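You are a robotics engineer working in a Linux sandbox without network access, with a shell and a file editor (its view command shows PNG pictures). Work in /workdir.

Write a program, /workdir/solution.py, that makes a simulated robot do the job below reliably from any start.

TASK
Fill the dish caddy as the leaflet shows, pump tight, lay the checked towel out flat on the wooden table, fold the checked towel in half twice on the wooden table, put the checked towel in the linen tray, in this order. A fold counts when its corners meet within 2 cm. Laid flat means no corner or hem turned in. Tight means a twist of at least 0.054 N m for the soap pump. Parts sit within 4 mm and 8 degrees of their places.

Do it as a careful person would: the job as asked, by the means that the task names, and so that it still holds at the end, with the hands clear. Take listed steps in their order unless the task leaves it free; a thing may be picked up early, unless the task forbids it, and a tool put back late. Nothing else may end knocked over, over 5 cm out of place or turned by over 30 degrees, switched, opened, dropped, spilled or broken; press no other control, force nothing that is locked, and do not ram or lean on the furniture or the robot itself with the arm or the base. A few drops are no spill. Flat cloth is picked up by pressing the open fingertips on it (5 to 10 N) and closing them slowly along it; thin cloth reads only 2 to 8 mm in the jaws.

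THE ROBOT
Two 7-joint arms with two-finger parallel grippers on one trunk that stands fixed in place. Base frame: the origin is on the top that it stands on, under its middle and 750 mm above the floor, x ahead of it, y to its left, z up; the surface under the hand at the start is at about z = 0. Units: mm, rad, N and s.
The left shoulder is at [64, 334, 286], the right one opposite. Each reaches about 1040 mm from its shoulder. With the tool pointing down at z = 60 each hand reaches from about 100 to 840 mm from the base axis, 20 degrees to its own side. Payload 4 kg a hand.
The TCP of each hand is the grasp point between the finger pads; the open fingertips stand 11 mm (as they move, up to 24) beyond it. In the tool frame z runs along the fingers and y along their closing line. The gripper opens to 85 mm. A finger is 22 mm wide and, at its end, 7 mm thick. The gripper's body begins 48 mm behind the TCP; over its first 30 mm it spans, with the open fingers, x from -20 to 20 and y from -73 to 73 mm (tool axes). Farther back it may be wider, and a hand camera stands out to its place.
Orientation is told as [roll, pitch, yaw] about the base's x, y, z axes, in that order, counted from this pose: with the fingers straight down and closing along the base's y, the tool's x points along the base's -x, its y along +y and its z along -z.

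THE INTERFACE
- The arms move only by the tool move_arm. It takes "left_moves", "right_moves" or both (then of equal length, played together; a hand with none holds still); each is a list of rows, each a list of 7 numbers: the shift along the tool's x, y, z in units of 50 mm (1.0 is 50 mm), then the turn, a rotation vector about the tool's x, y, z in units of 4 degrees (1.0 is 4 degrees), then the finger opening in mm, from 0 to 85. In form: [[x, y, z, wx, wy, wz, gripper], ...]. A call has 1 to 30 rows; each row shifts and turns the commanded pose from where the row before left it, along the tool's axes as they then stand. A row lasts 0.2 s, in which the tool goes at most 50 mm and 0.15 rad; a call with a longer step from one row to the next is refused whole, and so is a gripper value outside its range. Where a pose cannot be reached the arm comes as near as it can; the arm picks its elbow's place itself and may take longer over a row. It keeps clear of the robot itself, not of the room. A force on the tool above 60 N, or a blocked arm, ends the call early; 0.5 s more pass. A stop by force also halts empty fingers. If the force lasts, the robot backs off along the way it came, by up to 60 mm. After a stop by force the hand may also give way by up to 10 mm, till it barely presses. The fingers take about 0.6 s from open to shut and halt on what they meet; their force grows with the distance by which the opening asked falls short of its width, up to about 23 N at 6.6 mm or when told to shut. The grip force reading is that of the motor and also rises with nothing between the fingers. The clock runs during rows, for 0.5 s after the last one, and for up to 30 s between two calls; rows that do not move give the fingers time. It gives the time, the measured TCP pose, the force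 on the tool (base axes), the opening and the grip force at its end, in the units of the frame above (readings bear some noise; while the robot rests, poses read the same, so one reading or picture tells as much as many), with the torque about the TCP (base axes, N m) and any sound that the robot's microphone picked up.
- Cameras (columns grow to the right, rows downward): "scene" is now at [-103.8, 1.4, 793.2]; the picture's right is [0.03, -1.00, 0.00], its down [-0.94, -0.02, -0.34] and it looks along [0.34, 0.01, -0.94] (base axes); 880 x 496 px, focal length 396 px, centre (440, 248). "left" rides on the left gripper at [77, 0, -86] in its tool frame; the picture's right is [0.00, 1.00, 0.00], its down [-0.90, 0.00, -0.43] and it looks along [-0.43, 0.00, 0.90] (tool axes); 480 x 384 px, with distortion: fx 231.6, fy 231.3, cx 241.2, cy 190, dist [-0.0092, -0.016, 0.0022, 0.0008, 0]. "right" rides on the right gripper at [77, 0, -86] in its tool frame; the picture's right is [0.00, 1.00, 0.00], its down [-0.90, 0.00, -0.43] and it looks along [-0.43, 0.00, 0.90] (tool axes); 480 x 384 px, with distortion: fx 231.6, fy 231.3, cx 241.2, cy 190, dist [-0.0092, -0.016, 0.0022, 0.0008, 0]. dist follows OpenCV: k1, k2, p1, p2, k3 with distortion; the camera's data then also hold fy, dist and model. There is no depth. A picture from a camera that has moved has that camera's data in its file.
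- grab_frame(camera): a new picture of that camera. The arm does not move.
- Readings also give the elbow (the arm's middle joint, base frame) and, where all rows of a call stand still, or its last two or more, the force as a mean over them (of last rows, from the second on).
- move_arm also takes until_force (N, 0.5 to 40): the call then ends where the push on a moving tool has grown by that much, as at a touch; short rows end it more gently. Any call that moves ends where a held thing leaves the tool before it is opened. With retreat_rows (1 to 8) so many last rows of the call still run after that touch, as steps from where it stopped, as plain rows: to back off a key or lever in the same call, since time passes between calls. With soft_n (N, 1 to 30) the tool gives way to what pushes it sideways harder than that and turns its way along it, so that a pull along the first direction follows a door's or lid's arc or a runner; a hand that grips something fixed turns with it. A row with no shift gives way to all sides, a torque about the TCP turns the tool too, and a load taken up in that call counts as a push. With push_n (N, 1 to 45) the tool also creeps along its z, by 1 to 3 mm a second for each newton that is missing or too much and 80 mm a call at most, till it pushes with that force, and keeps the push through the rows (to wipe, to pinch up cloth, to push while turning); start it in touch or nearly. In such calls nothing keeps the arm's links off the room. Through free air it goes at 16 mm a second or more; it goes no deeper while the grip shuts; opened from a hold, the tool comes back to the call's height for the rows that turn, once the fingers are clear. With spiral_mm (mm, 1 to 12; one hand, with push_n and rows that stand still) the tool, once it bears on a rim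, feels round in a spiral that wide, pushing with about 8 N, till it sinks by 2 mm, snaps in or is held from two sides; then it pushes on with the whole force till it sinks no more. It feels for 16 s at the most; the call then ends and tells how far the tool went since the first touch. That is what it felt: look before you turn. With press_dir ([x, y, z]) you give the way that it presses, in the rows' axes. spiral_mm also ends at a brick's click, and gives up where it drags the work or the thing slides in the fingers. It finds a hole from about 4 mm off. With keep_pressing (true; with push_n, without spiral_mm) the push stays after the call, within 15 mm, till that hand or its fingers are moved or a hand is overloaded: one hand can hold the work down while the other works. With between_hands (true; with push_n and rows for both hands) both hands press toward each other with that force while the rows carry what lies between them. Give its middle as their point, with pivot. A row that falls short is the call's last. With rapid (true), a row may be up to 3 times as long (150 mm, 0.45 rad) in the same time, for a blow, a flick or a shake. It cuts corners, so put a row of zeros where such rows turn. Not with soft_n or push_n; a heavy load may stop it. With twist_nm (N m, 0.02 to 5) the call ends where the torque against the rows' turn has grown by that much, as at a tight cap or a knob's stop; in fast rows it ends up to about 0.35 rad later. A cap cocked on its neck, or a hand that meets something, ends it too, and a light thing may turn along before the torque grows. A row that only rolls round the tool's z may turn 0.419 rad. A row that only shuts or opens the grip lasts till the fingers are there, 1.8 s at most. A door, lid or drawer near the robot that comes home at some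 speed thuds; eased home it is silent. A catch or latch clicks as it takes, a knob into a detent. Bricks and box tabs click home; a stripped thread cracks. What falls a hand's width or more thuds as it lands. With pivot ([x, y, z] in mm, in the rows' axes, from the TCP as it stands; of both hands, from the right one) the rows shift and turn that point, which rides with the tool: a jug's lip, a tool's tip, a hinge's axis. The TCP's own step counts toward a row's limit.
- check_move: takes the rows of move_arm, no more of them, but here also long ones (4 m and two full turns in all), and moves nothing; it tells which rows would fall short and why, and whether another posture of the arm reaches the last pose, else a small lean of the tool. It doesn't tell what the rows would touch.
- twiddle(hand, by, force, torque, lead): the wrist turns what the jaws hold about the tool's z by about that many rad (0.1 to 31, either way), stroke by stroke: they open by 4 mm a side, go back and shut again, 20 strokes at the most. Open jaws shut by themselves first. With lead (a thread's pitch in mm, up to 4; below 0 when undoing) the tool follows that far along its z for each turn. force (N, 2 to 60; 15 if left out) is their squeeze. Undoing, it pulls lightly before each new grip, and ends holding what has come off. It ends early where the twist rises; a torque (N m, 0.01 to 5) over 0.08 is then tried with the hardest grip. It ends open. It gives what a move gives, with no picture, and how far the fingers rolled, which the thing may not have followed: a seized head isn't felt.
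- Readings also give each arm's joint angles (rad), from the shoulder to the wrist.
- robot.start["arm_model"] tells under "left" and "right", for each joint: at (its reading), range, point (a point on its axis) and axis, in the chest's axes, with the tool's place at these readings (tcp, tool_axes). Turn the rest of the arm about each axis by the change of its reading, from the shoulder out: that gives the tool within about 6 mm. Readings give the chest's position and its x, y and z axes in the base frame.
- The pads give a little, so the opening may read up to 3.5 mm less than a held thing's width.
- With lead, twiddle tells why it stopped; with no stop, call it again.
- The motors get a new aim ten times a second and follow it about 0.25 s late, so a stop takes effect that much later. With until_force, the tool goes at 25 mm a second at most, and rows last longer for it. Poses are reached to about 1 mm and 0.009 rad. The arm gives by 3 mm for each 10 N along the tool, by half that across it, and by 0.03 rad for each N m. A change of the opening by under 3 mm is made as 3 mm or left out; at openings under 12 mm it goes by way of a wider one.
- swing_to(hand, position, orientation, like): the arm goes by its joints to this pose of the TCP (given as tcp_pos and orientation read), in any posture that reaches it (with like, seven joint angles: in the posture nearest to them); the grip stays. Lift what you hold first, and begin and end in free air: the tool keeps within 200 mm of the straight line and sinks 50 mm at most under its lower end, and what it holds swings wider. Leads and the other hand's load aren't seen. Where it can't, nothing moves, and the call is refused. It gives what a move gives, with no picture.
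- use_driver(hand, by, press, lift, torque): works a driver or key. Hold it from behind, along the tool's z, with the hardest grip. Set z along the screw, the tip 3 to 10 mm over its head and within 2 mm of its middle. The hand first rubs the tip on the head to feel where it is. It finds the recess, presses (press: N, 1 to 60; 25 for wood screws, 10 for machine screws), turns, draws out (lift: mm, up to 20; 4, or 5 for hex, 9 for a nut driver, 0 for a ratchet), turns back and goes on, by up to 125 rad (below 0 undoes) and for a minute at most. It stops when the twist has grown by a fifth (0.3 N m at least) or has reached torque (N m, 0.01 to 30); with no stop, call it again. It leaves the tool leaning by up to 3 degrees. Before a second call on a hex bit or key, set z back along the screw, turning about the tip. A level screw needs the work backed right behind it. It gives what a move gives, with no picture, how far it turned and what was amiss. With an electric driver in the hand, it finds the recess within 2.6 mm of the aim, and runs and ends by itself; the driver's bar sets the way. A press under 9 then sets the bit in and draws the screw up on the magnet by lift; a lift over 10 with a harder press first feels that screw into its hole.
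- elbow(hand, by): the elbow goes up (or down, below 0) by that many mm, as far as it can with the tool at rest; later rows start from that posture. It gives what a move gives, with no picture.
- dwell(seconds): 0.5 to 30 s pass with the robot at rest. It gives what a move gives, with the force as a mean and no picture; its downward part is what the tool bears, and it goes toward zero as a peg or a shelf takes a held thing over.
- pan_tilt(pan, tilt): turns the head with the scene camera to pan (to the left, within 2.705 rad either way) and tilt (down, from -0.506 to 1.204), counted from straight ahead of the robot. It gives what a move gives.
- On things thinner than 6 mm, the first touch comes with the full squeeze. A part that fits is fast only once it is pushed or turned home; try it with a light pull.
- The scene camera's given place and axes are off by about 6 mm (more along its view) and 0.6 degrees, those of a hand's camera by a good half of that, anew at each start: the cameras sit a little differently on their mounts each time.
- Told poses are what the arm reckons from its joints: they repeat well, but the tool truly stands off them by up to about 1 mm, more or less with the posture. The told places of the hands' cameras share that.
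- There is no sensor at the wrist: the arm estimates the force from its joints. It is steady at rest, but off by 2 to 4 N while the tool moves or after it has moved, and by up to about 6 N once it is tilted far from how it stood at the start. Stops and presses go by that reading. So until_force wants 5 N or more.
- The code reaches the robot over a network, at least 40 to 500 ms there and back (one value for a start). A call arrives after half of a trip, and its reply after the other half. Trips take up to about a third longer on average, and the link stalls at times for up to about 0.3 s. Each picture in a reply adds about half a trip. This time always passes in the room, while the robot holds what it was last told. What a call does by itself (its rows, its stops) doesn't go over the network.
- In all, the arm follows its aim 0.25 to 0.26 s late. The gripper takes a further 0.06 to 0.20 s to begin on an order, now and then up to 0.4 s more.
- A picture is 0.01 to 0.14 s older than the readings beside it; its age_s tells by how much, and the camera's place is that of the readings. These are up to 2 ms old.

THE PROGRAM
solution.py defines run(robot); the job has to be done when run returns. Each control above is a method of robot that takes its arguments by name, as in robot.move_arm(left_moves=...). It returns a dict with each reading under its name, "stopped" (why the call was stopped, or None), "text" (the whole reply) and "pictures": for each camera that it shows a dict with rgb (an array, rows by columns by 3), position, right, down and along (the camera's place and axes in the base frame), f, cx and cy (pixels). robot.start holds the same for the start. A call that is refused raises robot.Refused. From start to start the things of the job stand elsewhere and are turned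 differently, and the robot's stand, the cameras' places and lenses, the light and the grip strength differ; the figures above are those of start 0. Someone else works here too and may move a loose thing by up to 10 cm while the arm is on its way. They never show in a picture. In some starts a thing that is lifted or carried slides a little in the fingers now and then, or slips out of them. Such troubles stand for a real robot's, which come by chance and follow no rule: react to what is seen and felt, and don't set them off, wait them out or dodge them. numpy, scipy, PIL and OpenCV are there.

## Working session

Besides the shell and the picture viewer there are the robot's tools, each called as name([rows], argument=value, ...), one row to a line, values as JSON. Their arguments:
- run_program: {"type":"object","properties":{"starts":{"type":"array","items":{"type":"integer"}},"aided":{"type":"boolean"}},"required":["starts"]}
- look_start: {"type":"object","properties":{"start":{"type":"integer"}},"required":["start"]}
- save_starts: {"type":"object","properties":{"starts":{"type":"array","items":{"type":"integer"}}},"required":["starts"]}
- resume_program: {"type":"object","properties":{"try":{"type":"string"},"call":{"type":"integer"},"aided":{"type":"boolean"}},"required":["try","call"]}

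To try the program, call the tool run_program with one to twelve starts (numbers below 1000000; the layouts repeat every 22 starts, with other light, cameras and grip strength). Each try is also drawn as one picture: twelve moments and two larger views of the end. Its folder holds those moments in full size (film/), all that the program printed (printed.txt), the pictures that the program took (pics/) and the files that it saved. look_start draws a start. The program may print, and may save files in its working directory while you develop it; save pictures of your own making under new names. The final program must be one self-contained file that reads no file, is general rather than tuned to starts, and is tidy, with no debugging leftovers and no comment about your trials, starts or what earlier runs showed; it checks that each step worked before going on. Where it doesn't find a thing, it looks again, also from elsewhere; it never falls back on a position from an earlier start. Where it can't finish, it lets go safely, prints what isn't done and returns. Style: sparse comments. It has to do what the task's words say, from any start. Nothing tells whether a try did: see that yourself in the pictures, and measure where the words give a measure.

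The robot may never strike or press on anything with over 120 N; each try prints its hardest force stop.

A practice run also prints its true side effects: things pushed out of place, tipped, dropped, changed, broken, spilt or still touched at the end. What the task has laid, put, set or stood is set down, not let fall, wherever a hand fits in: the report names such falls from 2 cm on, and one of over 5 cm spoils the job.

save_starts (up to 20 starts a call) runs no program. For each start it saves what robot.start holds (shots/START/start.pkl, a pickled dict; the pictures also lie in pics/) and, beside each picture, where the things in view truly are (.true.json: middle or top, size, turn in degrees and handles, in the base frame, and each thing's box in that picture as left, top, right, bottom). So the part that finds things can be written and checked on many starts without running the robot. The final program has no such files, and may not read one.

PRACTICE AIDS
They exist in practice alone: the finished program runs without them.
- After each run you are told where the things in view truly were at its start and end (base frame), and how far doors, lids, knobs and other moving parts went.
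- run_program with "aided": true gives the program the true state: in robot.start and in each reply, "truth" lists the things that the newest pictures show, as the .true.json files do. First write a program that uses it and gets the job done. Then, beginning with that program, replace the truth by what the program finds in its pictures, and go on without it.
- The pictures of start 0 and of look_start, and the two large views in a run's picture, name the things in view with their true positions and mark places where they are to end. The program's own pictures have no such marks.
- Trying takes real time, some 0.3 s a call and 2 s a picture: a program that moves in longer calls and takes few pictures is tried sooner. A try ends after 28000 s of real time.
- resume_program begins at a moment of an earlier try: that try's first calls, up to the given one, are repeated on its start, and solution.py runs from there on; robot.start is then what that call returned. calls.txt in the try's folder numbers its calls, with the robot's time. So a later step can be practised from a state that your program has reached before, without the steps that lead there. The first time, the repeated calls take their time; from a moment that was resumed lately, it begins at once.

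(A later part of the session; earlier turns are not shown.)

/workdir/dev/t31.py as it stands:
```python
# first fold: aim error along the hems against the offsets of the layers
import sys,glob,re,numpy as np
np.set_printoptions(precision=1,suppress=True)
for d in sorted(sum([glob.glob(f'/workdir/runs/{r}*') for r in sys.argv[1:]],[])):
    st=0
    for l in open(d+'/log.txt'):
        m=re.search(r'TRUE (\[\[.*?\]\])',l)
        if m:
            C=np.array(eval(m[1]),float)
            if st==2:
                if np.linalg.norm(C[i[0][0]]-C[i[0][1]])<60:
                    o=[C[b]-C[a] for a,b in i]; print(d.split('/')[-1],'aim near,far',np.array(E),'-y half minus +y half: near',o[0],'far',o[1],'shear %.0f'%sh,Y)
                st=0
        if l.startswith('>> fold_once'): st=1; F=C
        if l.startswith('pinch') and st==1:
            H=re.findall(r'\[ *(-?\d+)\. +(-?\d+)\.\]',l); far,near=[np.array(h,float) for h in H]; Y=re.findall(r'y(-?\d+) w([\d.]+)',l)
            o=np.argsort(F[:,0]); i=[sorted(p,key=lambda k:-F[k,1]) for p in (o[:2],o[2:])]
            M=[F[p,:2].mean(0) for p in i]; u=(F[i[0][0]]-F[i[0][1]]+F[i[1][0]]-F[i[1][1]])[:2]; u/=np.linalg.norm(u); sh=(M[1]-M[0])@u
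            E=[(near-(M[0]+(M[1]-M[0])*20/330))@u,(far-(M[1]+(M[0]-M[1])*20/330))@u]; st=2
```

run_program(starts=[31,21,35,22,28,30,32,33,34], aided=true)

```text
start 31: the program ran to its end; ended at 922 s after 438 calls; force stops 0; side effects: towel tray was pushed out of place; picture: runs/103_start31/film.png
truly, at the start (base frame, mm): drip cup middle [457.0, -679.0, 21.0], turned -73.0 degrees; palm brush middle [504.0, -451.0, 41.0], turned 153.0 degrees; dish sponge middle [375.0, -708.0, 14.0], turned 100.0 degrees; soap flask middle [503.0, -529.0, 57.0], turned 130.0 degrees; soap pump middle [424.0, -543.0, 20.0], turned 141.0 degrees; checked towel middle [378.0, -246.0, 20.0], its own corners [[416.0, -331.0, 1.0], [472.0, -251.0, 10.0], [243.0, -187.0, 1.0], [254.0, -187.0, 5.0]], 22% lying open; wooden table top [165.0, -230.0, 0.0], turned -90.0 degrees; towel tray top [318.0, 59.0, 4.0], turned 84.0 degrees; caddy board middle [365.0, -560.0, 35.0], turned 90.0 degrees; dish caddy middle [260.0, -560.0, 22.0], turned 90.0 degrees; linen tray middle [318.0, 59.0, 14.0], turned 84.0 degrees; caddy leaflet middle [57.0, -681.0, 133.0], turned 84.0 degrees
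truly, at the end (base frame, mm): drip cup middle [260.0, -622.0, 29.0], turned -71.0 degrees; palm brush middle [260.0, -622.0, 51.0], turned 153.0 degrees; dish sponge middle [260.0, -563.0, 40.0], turned 90.0 degrees; soap flask middle [260.0, -490.0, 63.0], turned 88.0 degrees; soap pump middle [269.0, -490.0, 90.0], turned 89.0 degrees; checked towel middle [373.0, -52.0, 3.0], its own corners [[209.0, 104.0, 8.0], [529.0, 153.0, 2.0], [538.0, -296.0, 1.0], [239.0, -268.0, 1.0]], 86% lying open; wooden table top [165.0, -230.0, 0.0], turned -90.0 degrees; towel tray top [384.0, 371.0, 4.0], turned 90.0 degrees; linen tray middle [384.0, 371.0, 14.0], turned 90.0 degrees; caddy board middle [365.0, -560.0, 35.0], turned 90.0 degrees; dish caddy middle [260.0, -558.0, 22.0], turned 90.0 degrees

start 21: the program ran to its end; ended at 905 s after 441 calls; force stops 0; side effects: towel tray was pushed out of place; picture: runs/103_start21/film.png
truly, at the start (base frame, mm): drip cup middle [497.0, -633.0, 23.0], turned 174.0 degrees; palm brush middle [517.0, -540.0, 41.0], turned -125.0 degrees; dish sponge middle [383.0, -712.0, 14.0], turned 96.0 degrees; soap flask middle [365.0, -545.0, 57.0], turned 155.0 degrees; soap pump middle [506.0, -460.0, 18.0], turned 61.0 degrees; checked towel middle [370.0, -204.0, 19.0], its own corners [[418.0, -291.0, 1.0], [470.0, -203.0, 16.0], [243.0, -159.0, 1.0], [325.0, -187.0, 23.0]], 23% lying open; wooden table top [165.0, -230.0, 0.0], turned -90.0 degrees; towel tray top [308.0, 145.0, 4.0], turned 73.0 degrees; caddy board middle [365.0, -560.0, 35.0], turned 90.0 degrees; dish caddy middle [260.0, -560.0, 22.0], turned 90.0 degrees; linen tray middle [308.0, 145.0, 14.0], turned 73.0 degrees
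truly, at the end (base frame, mm): palm brush middle [260.0, -625.0, 51.0], turned -125.0 degrees; soap flask middle [258.0, -492.0, 63.0], turned 178.0 degrees; soap pump middle [267.0, -492.0, 90.0], turned 87.0 degrees; checked towel middle [367.0, 29.0, 2.0], its own corners [[201.0, -88.0, 1.0], [536.0, -90.0, 1.0], [535.0, -91.0, 3.0], [199.0, -94.0, 3.0]], 51% lying open; wooden table top [165.0, -230.0, 0.0], turned -90.0 degrees; towel tray top [388.0, 369.0, 4.0], turned 90.0 degrees

start 35: the program crashed; ended at 195 s after 111 calls; force stops 0; side effects: sc sponge is still touched; picture: runs/103_start35/film.png
truly, at the start (base frame, mm): drip cup middle [375.0, -665.0, 23.0], turned 4.0 degrees; palm brush middle [421.0, -393.0, 22.0], turned 177.0 degrees; dish sponge middle [503.0, -409.0, 14.0], turned -91.0 degrees; soap flask middle [470.0, -669.0, 57.0], turned -13.0 degrees; soap pump middle [323.0, -529.0, 20.0], turned 167.0 degrees; checked towel middle [254.0, -256.0, 19.0], its own corners [[301.0, -340.0, 1.0], [350.0, -249.0, 20.0], [135.0, -198.0, 8.0], [119.0, -196.0, 17.0]], 23% lying open; wooden table top [165.0, -230.0, 0.0], turned -90.0 degrees; towel tray top [335.0, 101.0, 4.0], turned 94.0 degrees; caddy leaflet middle [63.0, -680.0, 133.0], turned 83.0 degrees; dish caddy middle [260.0, -560.0, 22.0], turned 90.0 degrees; caddy board middle [365.0, -560.0, 35.0], turned 90.0 degrees; linen tray middle [335.0, 101.0, 14.0], turned 94.0 degrees
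truly, at the end (base frame, mm): drip cup middle [259.0, -625.0, 29.0], turned -10.0 degrees; palm brush middle [259.0, -625.0, 51.0], turned -147.0 degrees; dish sponge middle [503.0, -414.0, 319.0], turned -112.0 degrees; soap flask middle [470.0, -669.0, 57.0], turned -13.0 degrees; soap pump middle [323.0, -529.0, 20.0], turned 167.0 degrees; checked towel middle [254.0, -256.0, 19.0], its own corners [[301.0, -340.0, 1.0], [350.0, -249.0, 20.0], [135.0, -198.0, 8.0], [119.0, -196.0, 17.0]], 23% lying open; wooden table top [165.0, -230.0, 0.0], turned -90.0 degrees; towel tray top [335.0, 101.0, 4.0], turned 94.0 degrees; linen tray middle [335.0, 101.0, 14.0], turned 94.0 degrees; caddy board middle [365.0, -560.0, 35.0], turned 90.0 degrees; dish caddy middle [260.0, -560.0, 22.0], turned 90.0 degrees
Traceback (most recent call last):
  File "solution.py", line 2367, in run
    def run(robot): return experiment(robot) if robot.start['t']>1 else _mix(robot)
                                                                        ~~~~^^^^^^^
  File "solution.py", line 2336, in run
    if any(norm(vec(*k)-robot.start['right_tcp_pos'])<.5 for k in WITH_CADDY): return _run(robot)
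                                                                                      ~~~~^^^^^^^
  File "solution.py", line 2197, in run
    caddy.fill()
    ~~~~~~~~~~^^
  File "solution.py", line 2212, in g
    r=f(self,*a,**k)
  File "solution.py", line 1235, in fill
    if self.put(part):
       ~~~~~~~~^^^^^^
  File "solution.py", line 1226, in put
    if not ((self.seated(part, self.things[part.name]) or self.move_part(part)) and self.inspect(part)):
                                                          ~~~~~~~~~~~~~~^^^^^^
  File "solution.py", line 1152, in move_part
    held = self.set_down(part, taken, start)[1]
           ~~~~~~~~~~~~~^^^^^^^^^^^^^^^^^^^^
  File "solution.py", line 1135, in set_down
    self.carry(part, held, self.tool_for(held, end, 18))
    ~~~~~~~~~~^^^^^^^^^^^^^^^^^^^^^^^^^^^^^^^^^^^^^^^^^^
  File "solution.py", line 1068, in carry
    rig.fly({self.hand: goal}, height)
                               ^^^^^^
UnboundLocalError: cannot access local variable 'height' where it is not associated with a value

start 22: the program ran to its end; ended at 920 s after 396 calls; force stops 0; side effects: towel tray was pushed out of place; picture: runs/103_start22/film.png
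truly, at the start (base frame, mm): drip cup middle [484.0, -642.0, 23.0], turned -109.0 degrees; palm brush middle [516.0, -540.0, 41.0], turned -167.0 degrees; dish sponge middle [353.0, -680.0, 32.0], turned -57.0 degrees; soap flask middle [346.0, -587.0, 57.0], turned 87.0 degrees; soap pump middle [433.0, -488.0, 20.0], turned -148.0 degrees; checked towel middle [363.0, -236.0, 21.0], its own corners [[432.0, -297.0, 1.0], [440.0, -201.0, 21.0], [220.0, -204.0, 1.0], [291.0, -288.0, 1.0]], 20% lying open; wooden table top [165.0, -230.0, 0.0], turned -90.0 degrees; towel tray top [382.0, 102.0, 4.0], turned 89.0 degrees; caddy board middle [365.0, -560.0, 35.0], turned 90.0 degrees; dish caddy middle [260.0, -560.0, 22.0], turned 90.0 degrees; linen tray middle [382.0, 102.0, 14.0], turned 89.0 degrees
truly, at the end (base frame, mm): drip cup middle [484.0, -642.0, 23.0], turned -109.0 degrees; palm brush middle [516.0, -540.0, 41.0], turned -167.0 degrees; dish sponge middle [353.0, -680.0, 32.0], turned -57.0 degrees; soap flask middle [346.0, -587.0, 57.0], turned 87.0 degrees; soap pump middle [433.0, -488.0, 20.0], turned -148.0 degrees; checked towel middle [375.0, 244.0, 8.0], its own corners [[498.0, 172.0, 7.0], [495.0, 159.0, 9.0], [498.0, 179.0, 13.0], [496.0, 173.0, 5.0]], 26% lying open; wooden table top [165.0, -230.0, 0.0], turned -90.0 degrees; towel tray top [370.0, 259.0, 4.0], turned 90.0 degrees; linen tray middle [370.0, 259.0, 14.0], turned 90.0 degrees

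start 28: the program ran to its end; ended at 901 s after 428 calls; force stops 0; side effects: towel tray was pushed out of place; picture: runs/103_start28/film.png
truly, at the start (base frame, mm): drip cup middle [504.0, -612.0, 23.0], turned -116.0 degrees; palm brush middle [463.0, -517.0, 41.0], turned 70.0 degrees; dish sponge middle [396.0, -588.0, 34.0], turned -89.0 degrees; soap flask middle [469.0, -384.0, 23.0], turned 9.0 degrees; soap pump middle [347.0, -419.0, 12.0], turned 98.0 degrees; checked towel middle [294.0, -237.0, 21.0], its own corners [[316.0, -332.0, 1.0], [388.0, -273.0, 14.0], [191.0, -128.0, 1.0], [191.0, -162.0, 1.0]], 23% lying open; wooden table top [165.0, -230.0, 0.0], turned -90.0 degrees; towel tray top [353.0, 126.0, 4.0], turned 87.0 degrees; caddy board middle [365.0, -560.0, 35.0], turned 90.0 degrees; dish caddy middle [260.0, -560.0, 22.0], turned 90.0 degrees; linen tray middle [353.0, 126.0, 14.0], turned 87.0 degrees
truly, at the end (base frame, mm): drip cup middle [504.0, -612.0, 23.0], turned -116.0 degrees; palm brush middle [463.0, -517.0, 41.0], turned 70.0 degrees; dish sponge middle [396.0, -588.0, 34.0], turned -89.0 degrees; soap flask middle [438.0, -394.0, 23.0], turned 47.0 degrees; soap pump middle [347.0, -419.0, 12.0], turned 98.0 degrees; checked towel middle [377.0, -48.0, 2.0], its own corners [[531.0, -299.0, 2.0], [246.0, -256.0, 1.0], [249.0, 194.0, 1.0], [534.0, 184.0, 1.0]], 90% lying open; wooden table top [165.0, -230.0, 0.0], turned -90.0 degrees; towel tray top [385.0, 370.0, 4.0], turned 90.0 degrees; linen tray middle [385.0, 370.0, 14.0], turned 90.0 degrees; caddy board middle [365.0, -560.0, 35.0], turned 90.0 degrees; dish caddy middle [260.0, -560.0, 22.0], turned 90.0 degrees

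start 30: the program ran to its end; ended at 683 s after 343 calls; force stops 0; side effects: none; picture: runs/103_start30/film.png
truly, at the start (base frame, mm): drip cup middle [523.0, -605.0, 23.0], turned -4.0 degrees; palm brush middle [520.0, -497.0, 41.0], turned 97.0 degrees; dish sponge middle [374.0, -631.0, 34.0], turned 106.0 degrees; soap flask middle [453.0, -584.0, 57.0], turned -98.0 degrees; soap pump middle [368.0, -510.0, 20.0], turned -124.0 degrees; checked towel middle [293.0, -249.0, 19.0], its own corners [[351.0, -329.0, 1.0], [364.0, -235.0, 2.0], [148.0, -225.0, 1.0], [211.0, -225.0, 14.0]], 22% lying open; wooden table top [165.0, -230.0, 0.0], turned -90.0 degrees; towel tray top [337.0, 163.0, 4.0], turned 90.0 degrees; caddy board middle [365.0, -560.0, 35.0], turned 90.0 degrees; dish caddy middle [260.0, -560.0, 22.0], turned 90.0 degrees; linen tray middle [337.0, 163.0, 14.0], turned 90.0 degrees
truly, at the end (base frame, mm): drip cup middle [523.0, -605.0, 23.0], turned -4.0 degrees; palm brush middle [520.0, -497.0, 41.0], turned 97.0 degrees; dish sponge middle [374.0, -631.0, 34.0], turned 106.0 degrees; soap flask middle [453.0, -584.0, 57.0], turned -98.0 degrees; soap pump middle [368.0, -510.0, 20.0], turned -124.0 degrees; checked towel middle [339.0, 141.0, 7.0], its own corners [[456.0, 62.0, 5.0], [466.0, 79.0, 13.0], [460.0, 58.0, 8.0], [459.0, 58.0, 6.0]], 26% lying open; wooden table top [165.0, -230.0, 0.0], turned -90.0 degrees; towel tray top [337.0, 164.0, 4.0], turned 90.0 degrees; caddy board middle [365.0, -560.0, 35.0], turned 90.0 degrees; dish caddy middle [260.0, -560.0, 22.0], turned 90.0 degrees; linen tray middle [337.0, 164.0, 14.0], turned 90.0 degrees

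start 32: the program ran to its end; ended at 925 s after 409 calls; force stops 0; side effects: towel tray was pushed out of place; picture: runs/103_start32/film.png
truly, at the start (base frame, mm): drip cup middle [482.0, -679.0, 21.0], turned 165.0 degrees; palm brush middle [531.0, -434.0, 37.0], turned 171.0 degrees; dish sponge middle [389.0, -654.0, 34.0], turned -82.0 degrees; soap flask middle [487.0, -596.0, 57.0], turned -122.0 degrees; soap pump middle [335.0, -531.0, 20.0], turned -4.0 degrees; checked towel middle [293.0, -211.0, 18.0], its own corners [[314.0, -314.0, 1.0], [388.0, -256.0, 33.0], [197.0, -99.0, 1.0], [227.0, -174.0, 12.0]], 27% lying open; wooden table top [165.0, -230.0, 0.0], turned -90.0 degrees; towel tray top [342.0, 54.0, 4.0], turned 92.0 degrees; dish caddy middle [260.0, -560.0, 22.0], turned 90.0 degrees; caddy board middle [365.0, -560.0, 35.0], turned 90.0 degrees; linen tray middle [342.0, 54.0, 14.0], turned 92.0 degrees; caddy leaflet middle [40.0, -670.0, 133.0], turned 102.0 degrees
truly, at the end (base frame, mm): palm brush middle [531.0, -434.0, 37.0], turned 171.0 degrees; soap flask middle [487.0, -596.0, 57.0], turned -122.0 degrees; soap pump middle [335.0, -531.0, 20.0], turned -4.0 degrees; checked towel middle [383.0, -43.0, 2.0], its own corners [[540.0, -297.0, 1.0], [223.0, -280.0, 6.0], [220.0, 206.0, 1.0], [531.0, 173.0, 29.0]], 97% lying open; wooden table top [165.0, -230.0, 0.0], turned -90.0 degrees; towel tray top [384.0, 370.0, 4.0], turned 90.0 degrees; linen tray middle [384.0, 370.0, 14.0], turned 90.0 degrees; caddy board middle [365.0, -560.0, 35.0], turned 90.0 degrees; dish caddy middle [260.0, -560.0, 22.0], turned 90.0 degrees

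start 33: the program ran to its end; ended at 900 s after 445 calls; force stops 0; side effects: towel tray was pushed out of place; picture: runs/103_start33/film.png
truly, at the start (base frame, mm): drip cup middle [479.0, -603.0, 23.0], turned 180.0 degrees; palm brush middle [345.0, -615.0, 41.0], turned -147.0 degrees; dish sponge middle [404.0, -515.0, 34.0], turned -14.0 degrees; soap flask middle [511.0, -534.0, 57.0], turned 172.0 degrees; soap pump middle [377.0, -395.0, 14.0], turned -90.0 degrees; checked towel middle [279.0, -154.0, 19.0], its own corners [[296.0, -255.0, 1.0], [351.0, -168.0, 1.0], [151.0, -86.0, 1.0], [311.0, -149.0, 51.0]], 22% lying open; wooden table top [165.0, -180.0, 0.0], turned -90.0 degrees; towel tray top [301.0, 183.0, 4.0], turned 98.0 degrees; caddy board middle [365.0, -510.0, 35.0], turned 90.0 degrees; dish caddy middle [260.0, -510.0, 22.0], turned 90.0 degrees; linen tray middle [301.0, 183.0, 14.0], turned 98.0 degrees; caddy leaflet middle [51.0, -620.0, 133.0], turned 91.0 degrees
truly, at the end (base frame, mm): dish sponge middle [404.0, -515.0, 34.0], turned -14.0 degrees; soap flask middle [511.0, -534.0, 57.0], turned 172.0 degrees; soap pump middle [377.0, -395.0, 14.0], turned -90.0 degrees; checked towel middle [424.0, 1.0, 2.0], its own corners [[252.0, -111.0, 2.0], [588.0, -122.0, 0.0], [592.0, -120.0, 1.0], [258.0, -116.0, 3.0]], 51% lying open; wooden table top [165.0, -180.0, 0.0], turned -90.0 degrees; towel tray top [384.0, 420.0, 4.0], turned 90.0 degrees; linen tray middle [384.0, 420.0, 14.0], turned 90.0 degrees

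start 34: the program ran to its end; ended at 918 s after 426 calls; force stops 0; side effects: towel tray was pushed out of place; picture: runs/103_start34/film.png
truly, at the start (base frame, mm): drip cup middle [506.0, -645.0, 23.0], turned 42.0 degrees; palm brush middle [385.0, -629.0, 41.0], turned 60.0 degrees; dish sponge middle [513.0, -440.0, 33.0], turned -174.0 degrees; soap flask middle [390.0, -560.0, 57.0], turned 90.0 degrees; soap pump middle [445.0, -507.0, 20.0], turned 173.0 degrees; checked towel middle [353.0, -195.0, 17.0], its own corners [[434.0, -274.0, 1.0], [441.0, -175.0, 4.0], [202.0, -182.0, 2.0], [306.0, -155.0, 26.0]], 23% lying open; wooden table top [165.0, -230.0, 0.0], turned -90.0 degrees; towel tray top [353.0, 107.0, 4.0], turned 108.0 degrees; linen tray middle [353.0, 107.0, 14.0], turned 108.0 degrees; caddy board middle [365.0, -560.0, 35.0], turned 90.0 degrees; dish caddy middle [260.0, -560.0, 22.0], turned 90.0 degrees
truly, at the end (base frame, mm): dish sponge middle [513.0, -440.0, 33.0], turned -174.0 degrees; soap pump middle [445.0, -507.0, 20.0], turned 173.0 degrees; checked towel middle [364.0, -87.0, 3.0], its own corners [[252.0, 138.0, 10.0], [503.0, 155.0, 1.0], [533.0, -257.0, 21.0], [250.0, -252.0, 9.0]], 73% lying open; wooden table top [165.0, -230.0, 0.0], turned -90.0 degrees; towel tray top [385.0, 369.0, 4.0], turned 90.0 degrees; dish caddy middle [260.0, -560.0, 22.0], turned 90.0 degrees; linen tray middle [385.0, 369.0, 14.0], turned 90.0 degrees; caddy board middle [365.0, -560.0, 35.0], turned 90.0 degrees
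```

resume_program(try="102_start29", call=263, aided=true)

```text
start 29: the program ran to its end; ended at 788 s after 35 calls; force stops 0; side effects: towel tray was pushed out of place; picture: runs/104_start29/film.png
truly, at the start (base frame, mm): drip cup middle [481.0, -604.0, 23.0], turned 128.0 degrees; palm brush middle [471.0, -479.0, 41.0], turned 126.0 degrees; dish sponge middle [387.0, -635.0, 34.0], turned 90.0 degrees; soap flask middle [395.0, -549.0, 57.0], turned 123.0 degrees; soap pump middle [361.0, -460.0, 28.0], turned 107.0 degrees; checked towel middle [275.0, -228.0, 19.0], its own corners [[319.0, -322.0, 1.0], [369.0, -229.0, 22.0], [141.0, -181.0, 1.0], [156.0, -148.0, 20.0]], 22% lying open; wooden table top [165.0, -230.0, 0.0], turned -90.0 degrees; towel tray top [317.0, 117.0, 4.0], turned 115.0 degrees; caddy board middle [365.0, -560.0, 35.0], turned 90.0 degrees; dish caddy middle [260.0, -560.0, 22.0], turned 90.0 degrees; linen tray middle [317.0, 117.0, 14.0], turned 115.0 degrees
truly, at the end (base frame, mm): drip cup middle [481.0, -604.0, 23.0], turned 128.0 degrees; palm brush middle [471.0, -479.0, 41.0], turned 126.0 degrees; dish sponge middle [387.0, -635.0, 34.0], turned 90.0 degrees; soap flask middle [395.0, -549.0, 57.0], turned 123.0 degrees; soap pump middle [361.0, -460.0, 28.0], turned 107.0 degrees; checked towel middle [370.0, 264.0, 8.0], its own corners [[488.0, 190.0, 10.0], [484.0, 177.0, 5.0], [488.0, 176.0, 6.0], [487.0, 184.0, 8.0]], 27% lying open; wooden table top [165.0, -230.0, 0.0], turned -90.0 degrees; towel tray top [370.0, 257.0, 4.0], turned 90.0 degrees; linen tray middle [370.0, 257.0, 14.0], turned 90.0 degrees
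   st #2 [ 460. -515.  289.] w [84.8, 0.0] [[-1, -3, 2], [5, -3, 3], [6, -4, 5]] [ 428. -117.    1.]
   st #8 [ 575. -107.   68.] w [85.2, 85.2] [[-1, -3, 2], [5, -3, 3], [6, -4, 5]] [ 428. -117.    1.]
   st #10 [ 566. -106.   -2.] w [84.8, 85.2] [[-1, -3, 2], [4, -3, 3], [6, -4, 5]] [ 428. -117.    1.]
   st #12 [ 554. -106.    3.] w [84.8, 85.2] [[-2, -3, 2], [4, -3, 3], [6, -4, 5]] [ 428. -117.    1.]
   st #16 [ 546. -106.    4.] w [84.8, 85.2] [[-2, -3, 2], [4, -3, 3], [6, -4, 5]] [ 428. -117.    1.]
   st #18 [ 542. -106.   32.] w [85.2, 85.2] [[-2, -3, 2], [4, -3, 3], [6, -4, 5]] [ 428. -117.    1.]
   st #20 [ 586. -107.   26.] w [11.2, 13.2] [[-1, -3, 2], [8, -5, 3], [13, -8, 5]] [ 441. -118.    1.]
propped [11.2, 13.2]
   st #22 [ 586. -106.   29.] w [4.4, 5.2] [[-1, -3, 2], [8, -5, 3], [16, -8, 5]] [ 445. -118.    1.]
scooped [4.4, 5.2]
   st #24 [ 556. -105.   70.] w [3.2, 4.0] [[-1, -2, 2], [8, -4, 3], [15, -6, 5]] [ 447. -119.    1.]
   st #26 [ 486. -104.  220.] w [3.2, 4.0] [[-7, -4, 3], [-10, -2, 14], [-12, -6, 24]] [ 495. -116.   55.]
   st #28 [472. 106. 220.] w [3.2, 4.0] [[5, -6, -1], [4, -10, 13], [7, -12, 23]] [485. 115.  57.]
   st #30 [472. 285.  49.] w [3.2, 4.0] [[4, -2, 1], [3, 6, 3], [5, 11, 5]] [484. 178.   5.]
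   st #32 [473. 285.  48.] w [26.4, 25.6] [[4, -1, 1], [3, 7, 3], [4, 12, 5]] [484. 177.   5.]
   st #34 [472. 285. 118.] w [26.4, 25.6] [[4, -1, 1], [3, 7, 3], [4, 13, 5]] [484. 177.   5.]
END [[4, -1, 1], [3, 7, 3], [4, 13, 5]] G15
```

```bash
cd /workdir; python3 dev/sum.py 103 | cut -c1-1900; python3 dev/t31.py 103; grep -H "^pull " runs/103_*/log.txt | tr '\n' ' ' | sed 's/runs.103_start//g; s/.log.txt//g'
```

```text
== 103_start21
!pump: swing_to was refused: it found no way there; nothing moved !pump: swing_to was refused: it found no way there; nothing moved !pump: swing_to was refused: it found no way there; nothing moved slide#298 draw_out#308(a.23 c0) spread#324(a.41 c1) spread#344(a.51 c1) lay_out#367(a.77 c2) smooth#384(a.97 c4 d-13,-3,-23,-1 z5 R-6,-4,-24,-1,8) iron_corners#394(a1.01 c4 d-2,4,-6,-1 z5 R-10,7,0,0,4) fold_once#415(a1.01 c4 d3,5,-4,0 z6 R-8,8,1,1,3) iron_corners#433(a.51 c4 G2,6 [[201,-88,2],[536,-90,1],[535,-91,3],[200,-94,3]] R7,-2,7,-2,2) !FAILED time t891 (a.51 c4 G2,6 [[201,-88,2],[536,-90,1],[535,-91,3],[200,-94,3]])
== 103_start22
slide#29 draw_out#39(a.21 c0) spread#56(a.33 c0) spread#76(a.55 c2) spread#101(a.50 c2) !the fingers missed the cloth spread#115(a.50 c1) spread#134(a.36 c1) spread#156(a.42 c1) !the fingers missed the cloth draw_out#171(a.41 c1) spread#187(a.30 c1) spread#205(a.43 c2) lay_out#229(a.82 c2) smooth#246(a.99 c3 d-12,0,-12,-6 z9 R-8,-1,-8,3,5) iron_corners#256(a1.01 c4 d1,2,-9,-1 z7 R-5,4,-2,3,5) fold_once#276(a1.01 c4 d2,3,-7,-1 z4 R-5,4,-2,3,4) iron_corners#294(a.51 c4 G6,7 [[201,-86,7],[534,-89,1],[538,-83,1],[202,-84,1]] R3,-2,8,-3,3) push_out#305(a.51 c4 G5,7 [[201,-86,5],[534,-89,1],[538,-83,1],[202,-84,1]] R4,-2,8,-2,3) fold_again#318(a.51 c4 G5,9 [[256,-119,5],[589,-122,-1],[590,-116,-8],[257,-117,1]] R4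,-3,12,-3,2) iron_corners#340(a.27 c4 G17 x[6,-10,-2,5] y[-4,2,4,-2] z[4,3,9,1] R-2,12,2,4,4) push_out#353(a.27 c4 G17 x[6,-10,-2,5] y[-4,2,4,-2] z[3,3,8,1] R-2,11,1,5,4) slide#368 stow#378(a.27 c4 G17 x[6,-10,-2,5] y[-5,1,4,-1] z[3,3,8,1] R-3,16,3,8,4) !FAILED time t865 (a.27 c4 G17 x[6,-10,-2,5] y[-5,1,4,-1] z[3,3,8,1])
== 103_start28
slide#31 draw_out#41(a.22 c0) spread#57(a.36 c1) spread#75(a.47 c2) lay_out#97(a.77 c2) skim#114(a.95 c3 d-17,-3,-73,-5 z2 R-11,3,-42,0,6) lay_out#126(a.90 c4) smooth#143(a.97 c4 d1,2,-45,-7 z2 R-8,4,-38,3,5) smooth#153(a.97 c4 d2,5,-33,-11 z2 R-14,2,-24,0,6) iron_corners#163(a.98 c4 d1,5,-32,-12 z2 R-15,3,-23,1,6) iron_corners#184(a.97 c4 d3,6,-31,-9 z2 R-15,1,-22,0,6) fold_once#196(a.97 c4 d2,5,-33,-10 z3 R-17,-1,-22,-2,6) spread#214(a.52 c2 G28,39 [[538,-78,2],[201,-92,6],[175,-84,1],[511,-103,15]] R28,0,8,-3,10) draw_out#232(a.36 c1) spread#248(a.29 c1) spread#266(a.55 c2) lay_out#290(a.83 c3) skim#307(a.99 c3 d-16,4,-17,-9 z4 R-12,6,-5,-4,4) smooth#319(a1.00 c3 d-11,4,-17,-9 z4 R-12,6,-2,-1,4) skim#329(a1.01 c3 d-10,4,-16,-6 z4 R-9,5,-3,3,3) spread#341(a1.01 c3 d-8,4,-16,-6 z4 R-9,5,-3,3,3) lay_out#363(a.88 c2) skim#380(a.93 c3) skim#392(a.93 c3) skim#404(a.93 c3) lay_out#416(a.93 c3) !the fingers missed the cloth !FAILED time t876 (a.93 c3)
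== 103_start30
slide#34 draw_out#44(a.21 c0) spread#61(a.30 c0) spread#79(a.46 c2) lay_out#102(a.77 c2) spread#119(a.93 c3) lay_out#142(a.87 c3) iron_corners#159(a.99 c4 d-4,4,-7,-1 z7 R-7,6,-4,-7,4) iron_corners#180(a1.01 c4 d3,7,0,1 z6 R-4,7,-3,-1,4) fold_once#193(a1.02 c4 d6,8,0,2 z6 R-3,7,-2,2,3) iron_corners#211(a.51 c4 G5,5 [[197,-89,1],[535,-88,1],[536,-89,6],[199,-93,2]] R6,0,6,-2,2) push_out#222(a.51 c4 G4,5 [[197,-89,1],[536,-88,1],[536,-90,5],[199,-93,2]] R6,0,7,-2,2) fold_again#237(a.51 c4 G4,5 [[251,-117,1],[588,-123,0],[589,-125,5],[252,-121,2]] R8,-2,6,-1,2) iron_corners#258(a.26 c4 G13 x[-2,7,-4,0] y[1,1,0,-3] z[1,10,4,2] R-1,2,0,5,2) push_out#271(a.26 c4 G12 x[-2,6,-4,0] y[2,0,0,-2] z[1,9,3,2] R-1,2,0,5,2) push_out#285(a.26 c4 G13 x[-2,7,-4,0] y[2,1,0,-2] z[1,9,3,2] R-2,5,0,8,2) slide#299 stow#311(a.26 c4 G12 x[-2,6,-4,0] y[2,0,0,-3] z[1,9,3,2] R-2,4,0,9,2) slide#333 !DONE t683 (a.32 c3 G23 x[-4,6,0,-1] y[-2,15,-6,-6] z[5,13,8,6])
== 103_start31
slide#268 draw_out#278(a.23 c0) spread#294(a.30 c0) spread#315(a.56 c1) !the fingers missed the cloth spread#329(a.60 c2) spread#349(a.62 c2) !stopped in row 11 (left hand): the held thing left the tool spread#369(a.32 c0) spread#387(a.42 c1) lay_out#409(a.73 c3) lay_out#426(a.92 c2) !the fingers missed the cloth !FAILED time t898 (a.92 c2)
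== 103_start32
slide#29 draw_out#39(a.28 c0) spread#56(a.31 c1) spread#78(a.77 c1) lay_out#100(a.85 c2) !the fingers missed the cloth skim#114(a.84 c1) lay_out#127(a.81 c3) iron_corners#144(a1.00 c4 d-1,0,-10,-3 z3 R-12,4,-6,1,6) fold_once#165(a1.00 c4 d2,4,-7,-4 z3 R-9,5,-6,2,6) iron_corners#183(a.51 c4 G4,9 [[531,-89,1],[193,-82,1],[198,-89,1],[533,-89,5]] R10,-2,6,-2,3) push_out#194(a.51 c4 G4,9 [[531,-89,1],[192,-82,1],[197,-89,1],[533,-89,4]] R10,-2,7,-2,4) fold_again#207(a.52 c4 G5,9 [[585,-123,0],[247,-107,1],[252,-115,1],[588,-122,4]] R13,-1,6,-3,3) iron_corners#227(a.25 c3 G15 x[9,-5,1,-4] y[0,3,-5,1] z[6,1,1,2] R0,-9,2,3,10) iron_corners#238(a.25 c3 G15 x[9,-5,1,-5] y[0,3,-5,1] z[6,1,1,2] R0,-4,2,1,6) draw_out#249(a.25 c3 G14 x[8,-5,1,-5] y[0,3,-5,1] z[6,1,1,2] R0,-8,2,3,9) draw_out#265(a.15 c0 G42 x[-17,12,8,-4] y[12,-16,4,0] z[22,13,17,19]) draw_out#281(a.26 c0) spread#297(a.36 c1) spread#324(a.71 c2) spread#346(a.84 c4) spread#369(a.83 c3) lay_out#395(a.80 c2) !FAILED time t888 (a.80 c2)
== 103_start33
slide#29 draw_out#39(a.21 c0) spread#56(a.32 c1) spread#82(a.63 c2) lay_out#104(a.85 c3) smooth#121(a.99 c4 d-16,-3,-11,-2 z9 R-5,0,-11,-2,6) iron_corners#131(a1.01 c4 d1,1,-4,-3 z5 R-6,0,-1,4,5) fold_once#152(a1.02 c4 d3,7,-3,0 z4 R-4,6,0,3,5) iron_corners#170(a.52 c4 G7,8 [[199,-38,2],[537,-40,1],[541,-36,5],[205,-43,3]] R11,1,6,-2,3) push_out#181(a.52 c4 G7,7 [[199,-38,2],[537,-40,1],[541,-36,5],[205,-42,2]] R12,1,5,-1,3) push_out#196(a.51 c4 G6,7 [[253,-111,2],[590,-122,-2],[594,-118,-1],[258,-116,3]] R1,-3,6,1,4) push_out#209(a.51 c4 G5,7 [[253,-111,2],[589,-122,-1],[593,-119,0],[258,-116,3]] R2,-3,6,2,5) push_out#223(a.51 c4 G5,7 [[253,-111,2],[589,-123,-1],[593,-120,0],[258,-116,3]] R2,-3,6,2,5) push_out#235(a.51 c4 G6,7 [[253,-111,2],[588,-123,0],[593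,-120,1],[258,-116,3]] R2,-3,6,2,4) push_out#247(a.51 c4 G6,7 [[253,-111,2],[589,-123,-1],[593,-119,0],[258,-116,3]] R2,-3,6,2,5) push_out#261(a.51 c4 G6,7 [[253,-111,2],[588,-123,0],[593,-119,1],[258,-116,3]] R2,-3,6,2,4) push_out#273(a.51 c4 G5,7 [[253,-111,2],[588,-123,0],[592,-120,0],[258,-116,3]] R2,-3,6,2,4) push_out#285(a.51 c4 G5,7 [[253,-111,2],[589,-123,0],[593,-120,0],[258,-116,3]] R2,-3,6,2,5) push_out#297(a.51 c4 G5,7 [[253,-111,2],[588,-123,0],[592,-120,1],[258,-116,3]] R2,-3,6,2,4) push_out#309(a.51 c4 G5,7 [[253,-111,2],[588,-123,0],[592,-120,1],[258,-116,3]] R2,-3,6,2,4) push_out#321(a.51 c4 G5,7 [[253,-111,2],[588,-123,0],[592,-120,1],[258,-116,3]] R2,-3,6,2,4) push_out#333(a.51 c4 G4,7 [[253,-111,2],[588,-124,0],[591,-121,1],[258,-116,3]] R0,-3,7,2,4) push_out#345(a.51 c4 G4,7 [[253,-111,2],[589,-122,-1],[592,-119,0],[258,-116,3]] R1,-3,6,2,4) push_out#357(a.51 c4 G4,7 [[253,-111,2],[589,-122,0],[592,-119,0],[258,-116,3]] R2,-3,6,2,4) push_out#369(a.51 c4 G4,7 [[253,-111,2],[589,-122,0],[592,-120,0],[258,-116,3]] R2,-3,6,2,4) push_out#386(a.51 c4 G4,7 [[253,-111,2],[589,-122,0],[592,-120,0],[258
== 103_start34
slide#30 draw_out#40(a.24 c0) spread#62(a.27 c0) spread#82(a.49 c2) lay_out#107(a.90 c3) !the fingers missed the cloth lay_out#121(a.89 c3) lay_out#138(a.87 c4) !the fingers missed the cloth lay_out#152(a.86 c3) lay_out#171(a.88 c4) skim#188(a.99 c3 d-19,1,-35,-1 z15 R2,-7,-17,7,8) spread#201(a.92 c4) lay_out#226(a.90 c3) !the fingers missed the cloth skim#240(a.90 c1) lay_out#252(a.91 c2) smooth#269(a.98 c3 d-16,-5,-56,-11 z25 R5,4,-28,0,10) smooth#279(a1.00 c2 d-16,3,-52,-14 z25 R4,3,-17,7,12) smooth#289(a1.00 c2 d-17,3,-50,-15 z25 R4,5,-15,6,12) spread#299(a1.00 c2 d-18,2,-52,-13 z25 R4,6,-16,3,12) draw_out#321(a.90 c2) spread#337(a.32 c1) spread#361(a.48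 c2) spread#383(a.75 c3) spread#405(a.69 c1) !FAILED time t911 (a.31 c1)
== 103_start35
!sponge: swing_to was refused: it found no way there; nothing moved
103_start21 aim near,far [1.6 1.6] -y half minus +y half: near [-1. -6.  1.] far [-1. -1.  2.] shear 6 [('183', '2.4'), ('183', '2.4')]
103_start22 aim near,far [-0.4 -0.5] -y half minus +y half: near [-1. -2.  6.] far [-4. -6.  0.] shear 0 [('181', '2.5'), ('181', '2.5')]
103_start28 aim near,far [0.4 7.2] -y half minus +y half: near [26. -8.  5.] far [ 27.  25. -13.] shear -4 [('182', '1.6'), ('182', '2.3')]
103_start30 aim near,far [2.2 0.8] -y half minus +y half: near [ 2. -4.  1.] far [ 1. -1.  5.] shear 4 [('181', '2.4'), ('181', '2.4')]
103_start32 aim near,far [2.4 1.1] -y half minus +y half: near [ 5. -7.  0.] far [2. 0. 4.] shear 6 [('182', '2.3'), ('182', '2.3')]
103_start33 aim near,far [-0.2 -1.5] -y half minus +y half: near [ 6. -5.  1.] far [4. 4. 4.] shear 2 [('179', '2.5'), ('179', '2.5')]
21:pull 0.0 21:pull 5.2 22:pull 0.0 22:pull 1.5 28:pull 0.0 28:pull 8.9 28:pull 5.9 30:pull 0.0 30:pull 8.6 30:pull 5.4 32:pull 0.0 32:pull 4.5 33:pull 0.0 33:pull 7.9 
```

```bash
cd /workdir/runs; for s in 31 21; do grep -v "^found\|^align" 103_start$s/log.txt | sed -n '1,/CADDY done/p' | cut -c1-150 | grep -n "sponge\|lower\|>>\|CADDY\|#.*swing\|SHORT\|MET" | cut -c1-140; echo; done; tail -6 103_start35/log.txt | cut -c1-200; tail -8 103_start35/calls.txt; grep -h "propped\|scooped" 103_start22/log.txt 103_start30/log.txt
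```

```text
3:lower 6.7 [ 260.1 -622.9   57.2]
4:lower 1.9 [ 260.  -623.5   52.4]
7:lower 0.2 [ 259.  -622.8   84.6]
9:took #90 sponge w 45.5 5.5 held [10.7 -0.  23. ] [-97.6 -97.3  45.6]
10:lower 12.0 [ 452.1 -636.8   68.6]
11:  #102 t181 swing_to {'hand': 'right'} r[ 429.2 -423.9  329.2] F[ 1.1 -3.2  0.6] w84.8/0.0 
12:took #119 sponge w 44.9 6.1 held [-0.3  0.1 18.7] [127.2 127.2  -0.3]
13:lower 0.7 [ 259.6 -563.3   59.5]
14:inspect #136 sponge True [ 259.5 -563.7   41.7] t0 s0.54 [ 0.3 -1.2  1.7] yaw 180 caddy [ 259.3 -558.2    0. ] -0.0
16:lower -0.3 [ 259.4 -489.7   82.2]
19:lower 60.6 [ 391.1 -498.8  152. ]
20:lower 60.5 [ 391.3 -498.5  151.7]
21:lower 0.8 [ 391.5 -498.8   92.4]
24:lower 11.3 [ 259.1 -490.6  144.6]
25:lower 0.2 [ 260.3 -490.8  133.7]
29:CADDY done #255 t522

3:lower 0.6 [ 258.9 -624.1   52.6]
6:lower 0.6 [ 258.9 -624.2   83.3]
8:took #86 sponge w 44.9 6.6 held [11.7 -0.1 20.8] [-90.9 -90.5  52.2]
9:lower 6.1 [ 450.  -610.4   60.4]
10:took #112 sponge w 44.4 5.5 held [ 0.  -0.  19.7] [ 127.4 -127.1   -0.1]
11:lower 1.4 [ 258.9 -565.8   61.4]
12:inspect #130 sponge True [ 258.2 -565.2   42.2] t0 s0.52 [-0.6 -1.5  2.2] yaw 180 caddy [ 258.8 -559.4    0. ] 0.3
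14:lower 0.3 [ 258.9 -491.7   81.8]
16:  #161 STOP swing_to was refused: it found no way th [85.2, 85.2]
17:>> pump: swing_to was refused: it found no way there; nothing moved
19:  #167 STOP swing_to was refused: it found no way th [85.2, 85.2]
20:>> pump: swing_to was refused: it found no way there; nothing moved
22:  #173 STOP swing_to was refused: it found no way th [85.2, 85.2]
23:>> pump: swing_to was refused: it found no way there; nothing moved
26:lower -1.8 [ 459.9 -630.6   55.6]
28:lower 1.0 [ 391.7 -499.8   91.2]
31:lower 12.6 [ 258.7 -491.1  145.6]
32:lower -1.1 [ 258.9 -491.5  132.1]
36:CADDY done #287 t582

align #87 [-0.   0.1 -0.1] [-0.  0.  0.] seat [ 259.3 -625.3   51. ] el 577.0 
lower 1.4 [ 267.8 -625.2   81.7]
inspect #97 palm brush True [ 258.9 -626.3   52.1] t0 s0.52 [-0.4 -0.9  1.1] yaw 180 caddy [ 259.8 -560.8    0. ] -0.4
took #108 sponge w 44.9 6.6 held [ 6.5  0.1 26.4] [-110.8 -110.9   29.4]
  #111 STOP swing_to was refused: it found no way th [85.3, 44.5]
>> sponge: swing_to was refused: it found no way there; nothing moved
103 181.7 s move_arm
104 182.6 s move_arm
105 185.0 s move_arm
106 188.2 s move_arm
107 189.5 s move_arm
108 190.6 s move_arm
109 191.8 s move_arm
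110 193.9 s move_arm
scooped [2.9, 2.5]
propped [3.6, 9.7]
scooped [3.6, 7.6]
scooped [3.1, 4.0]
propped [4.0, 10.8]
scooped [4.0, 4.0]
```

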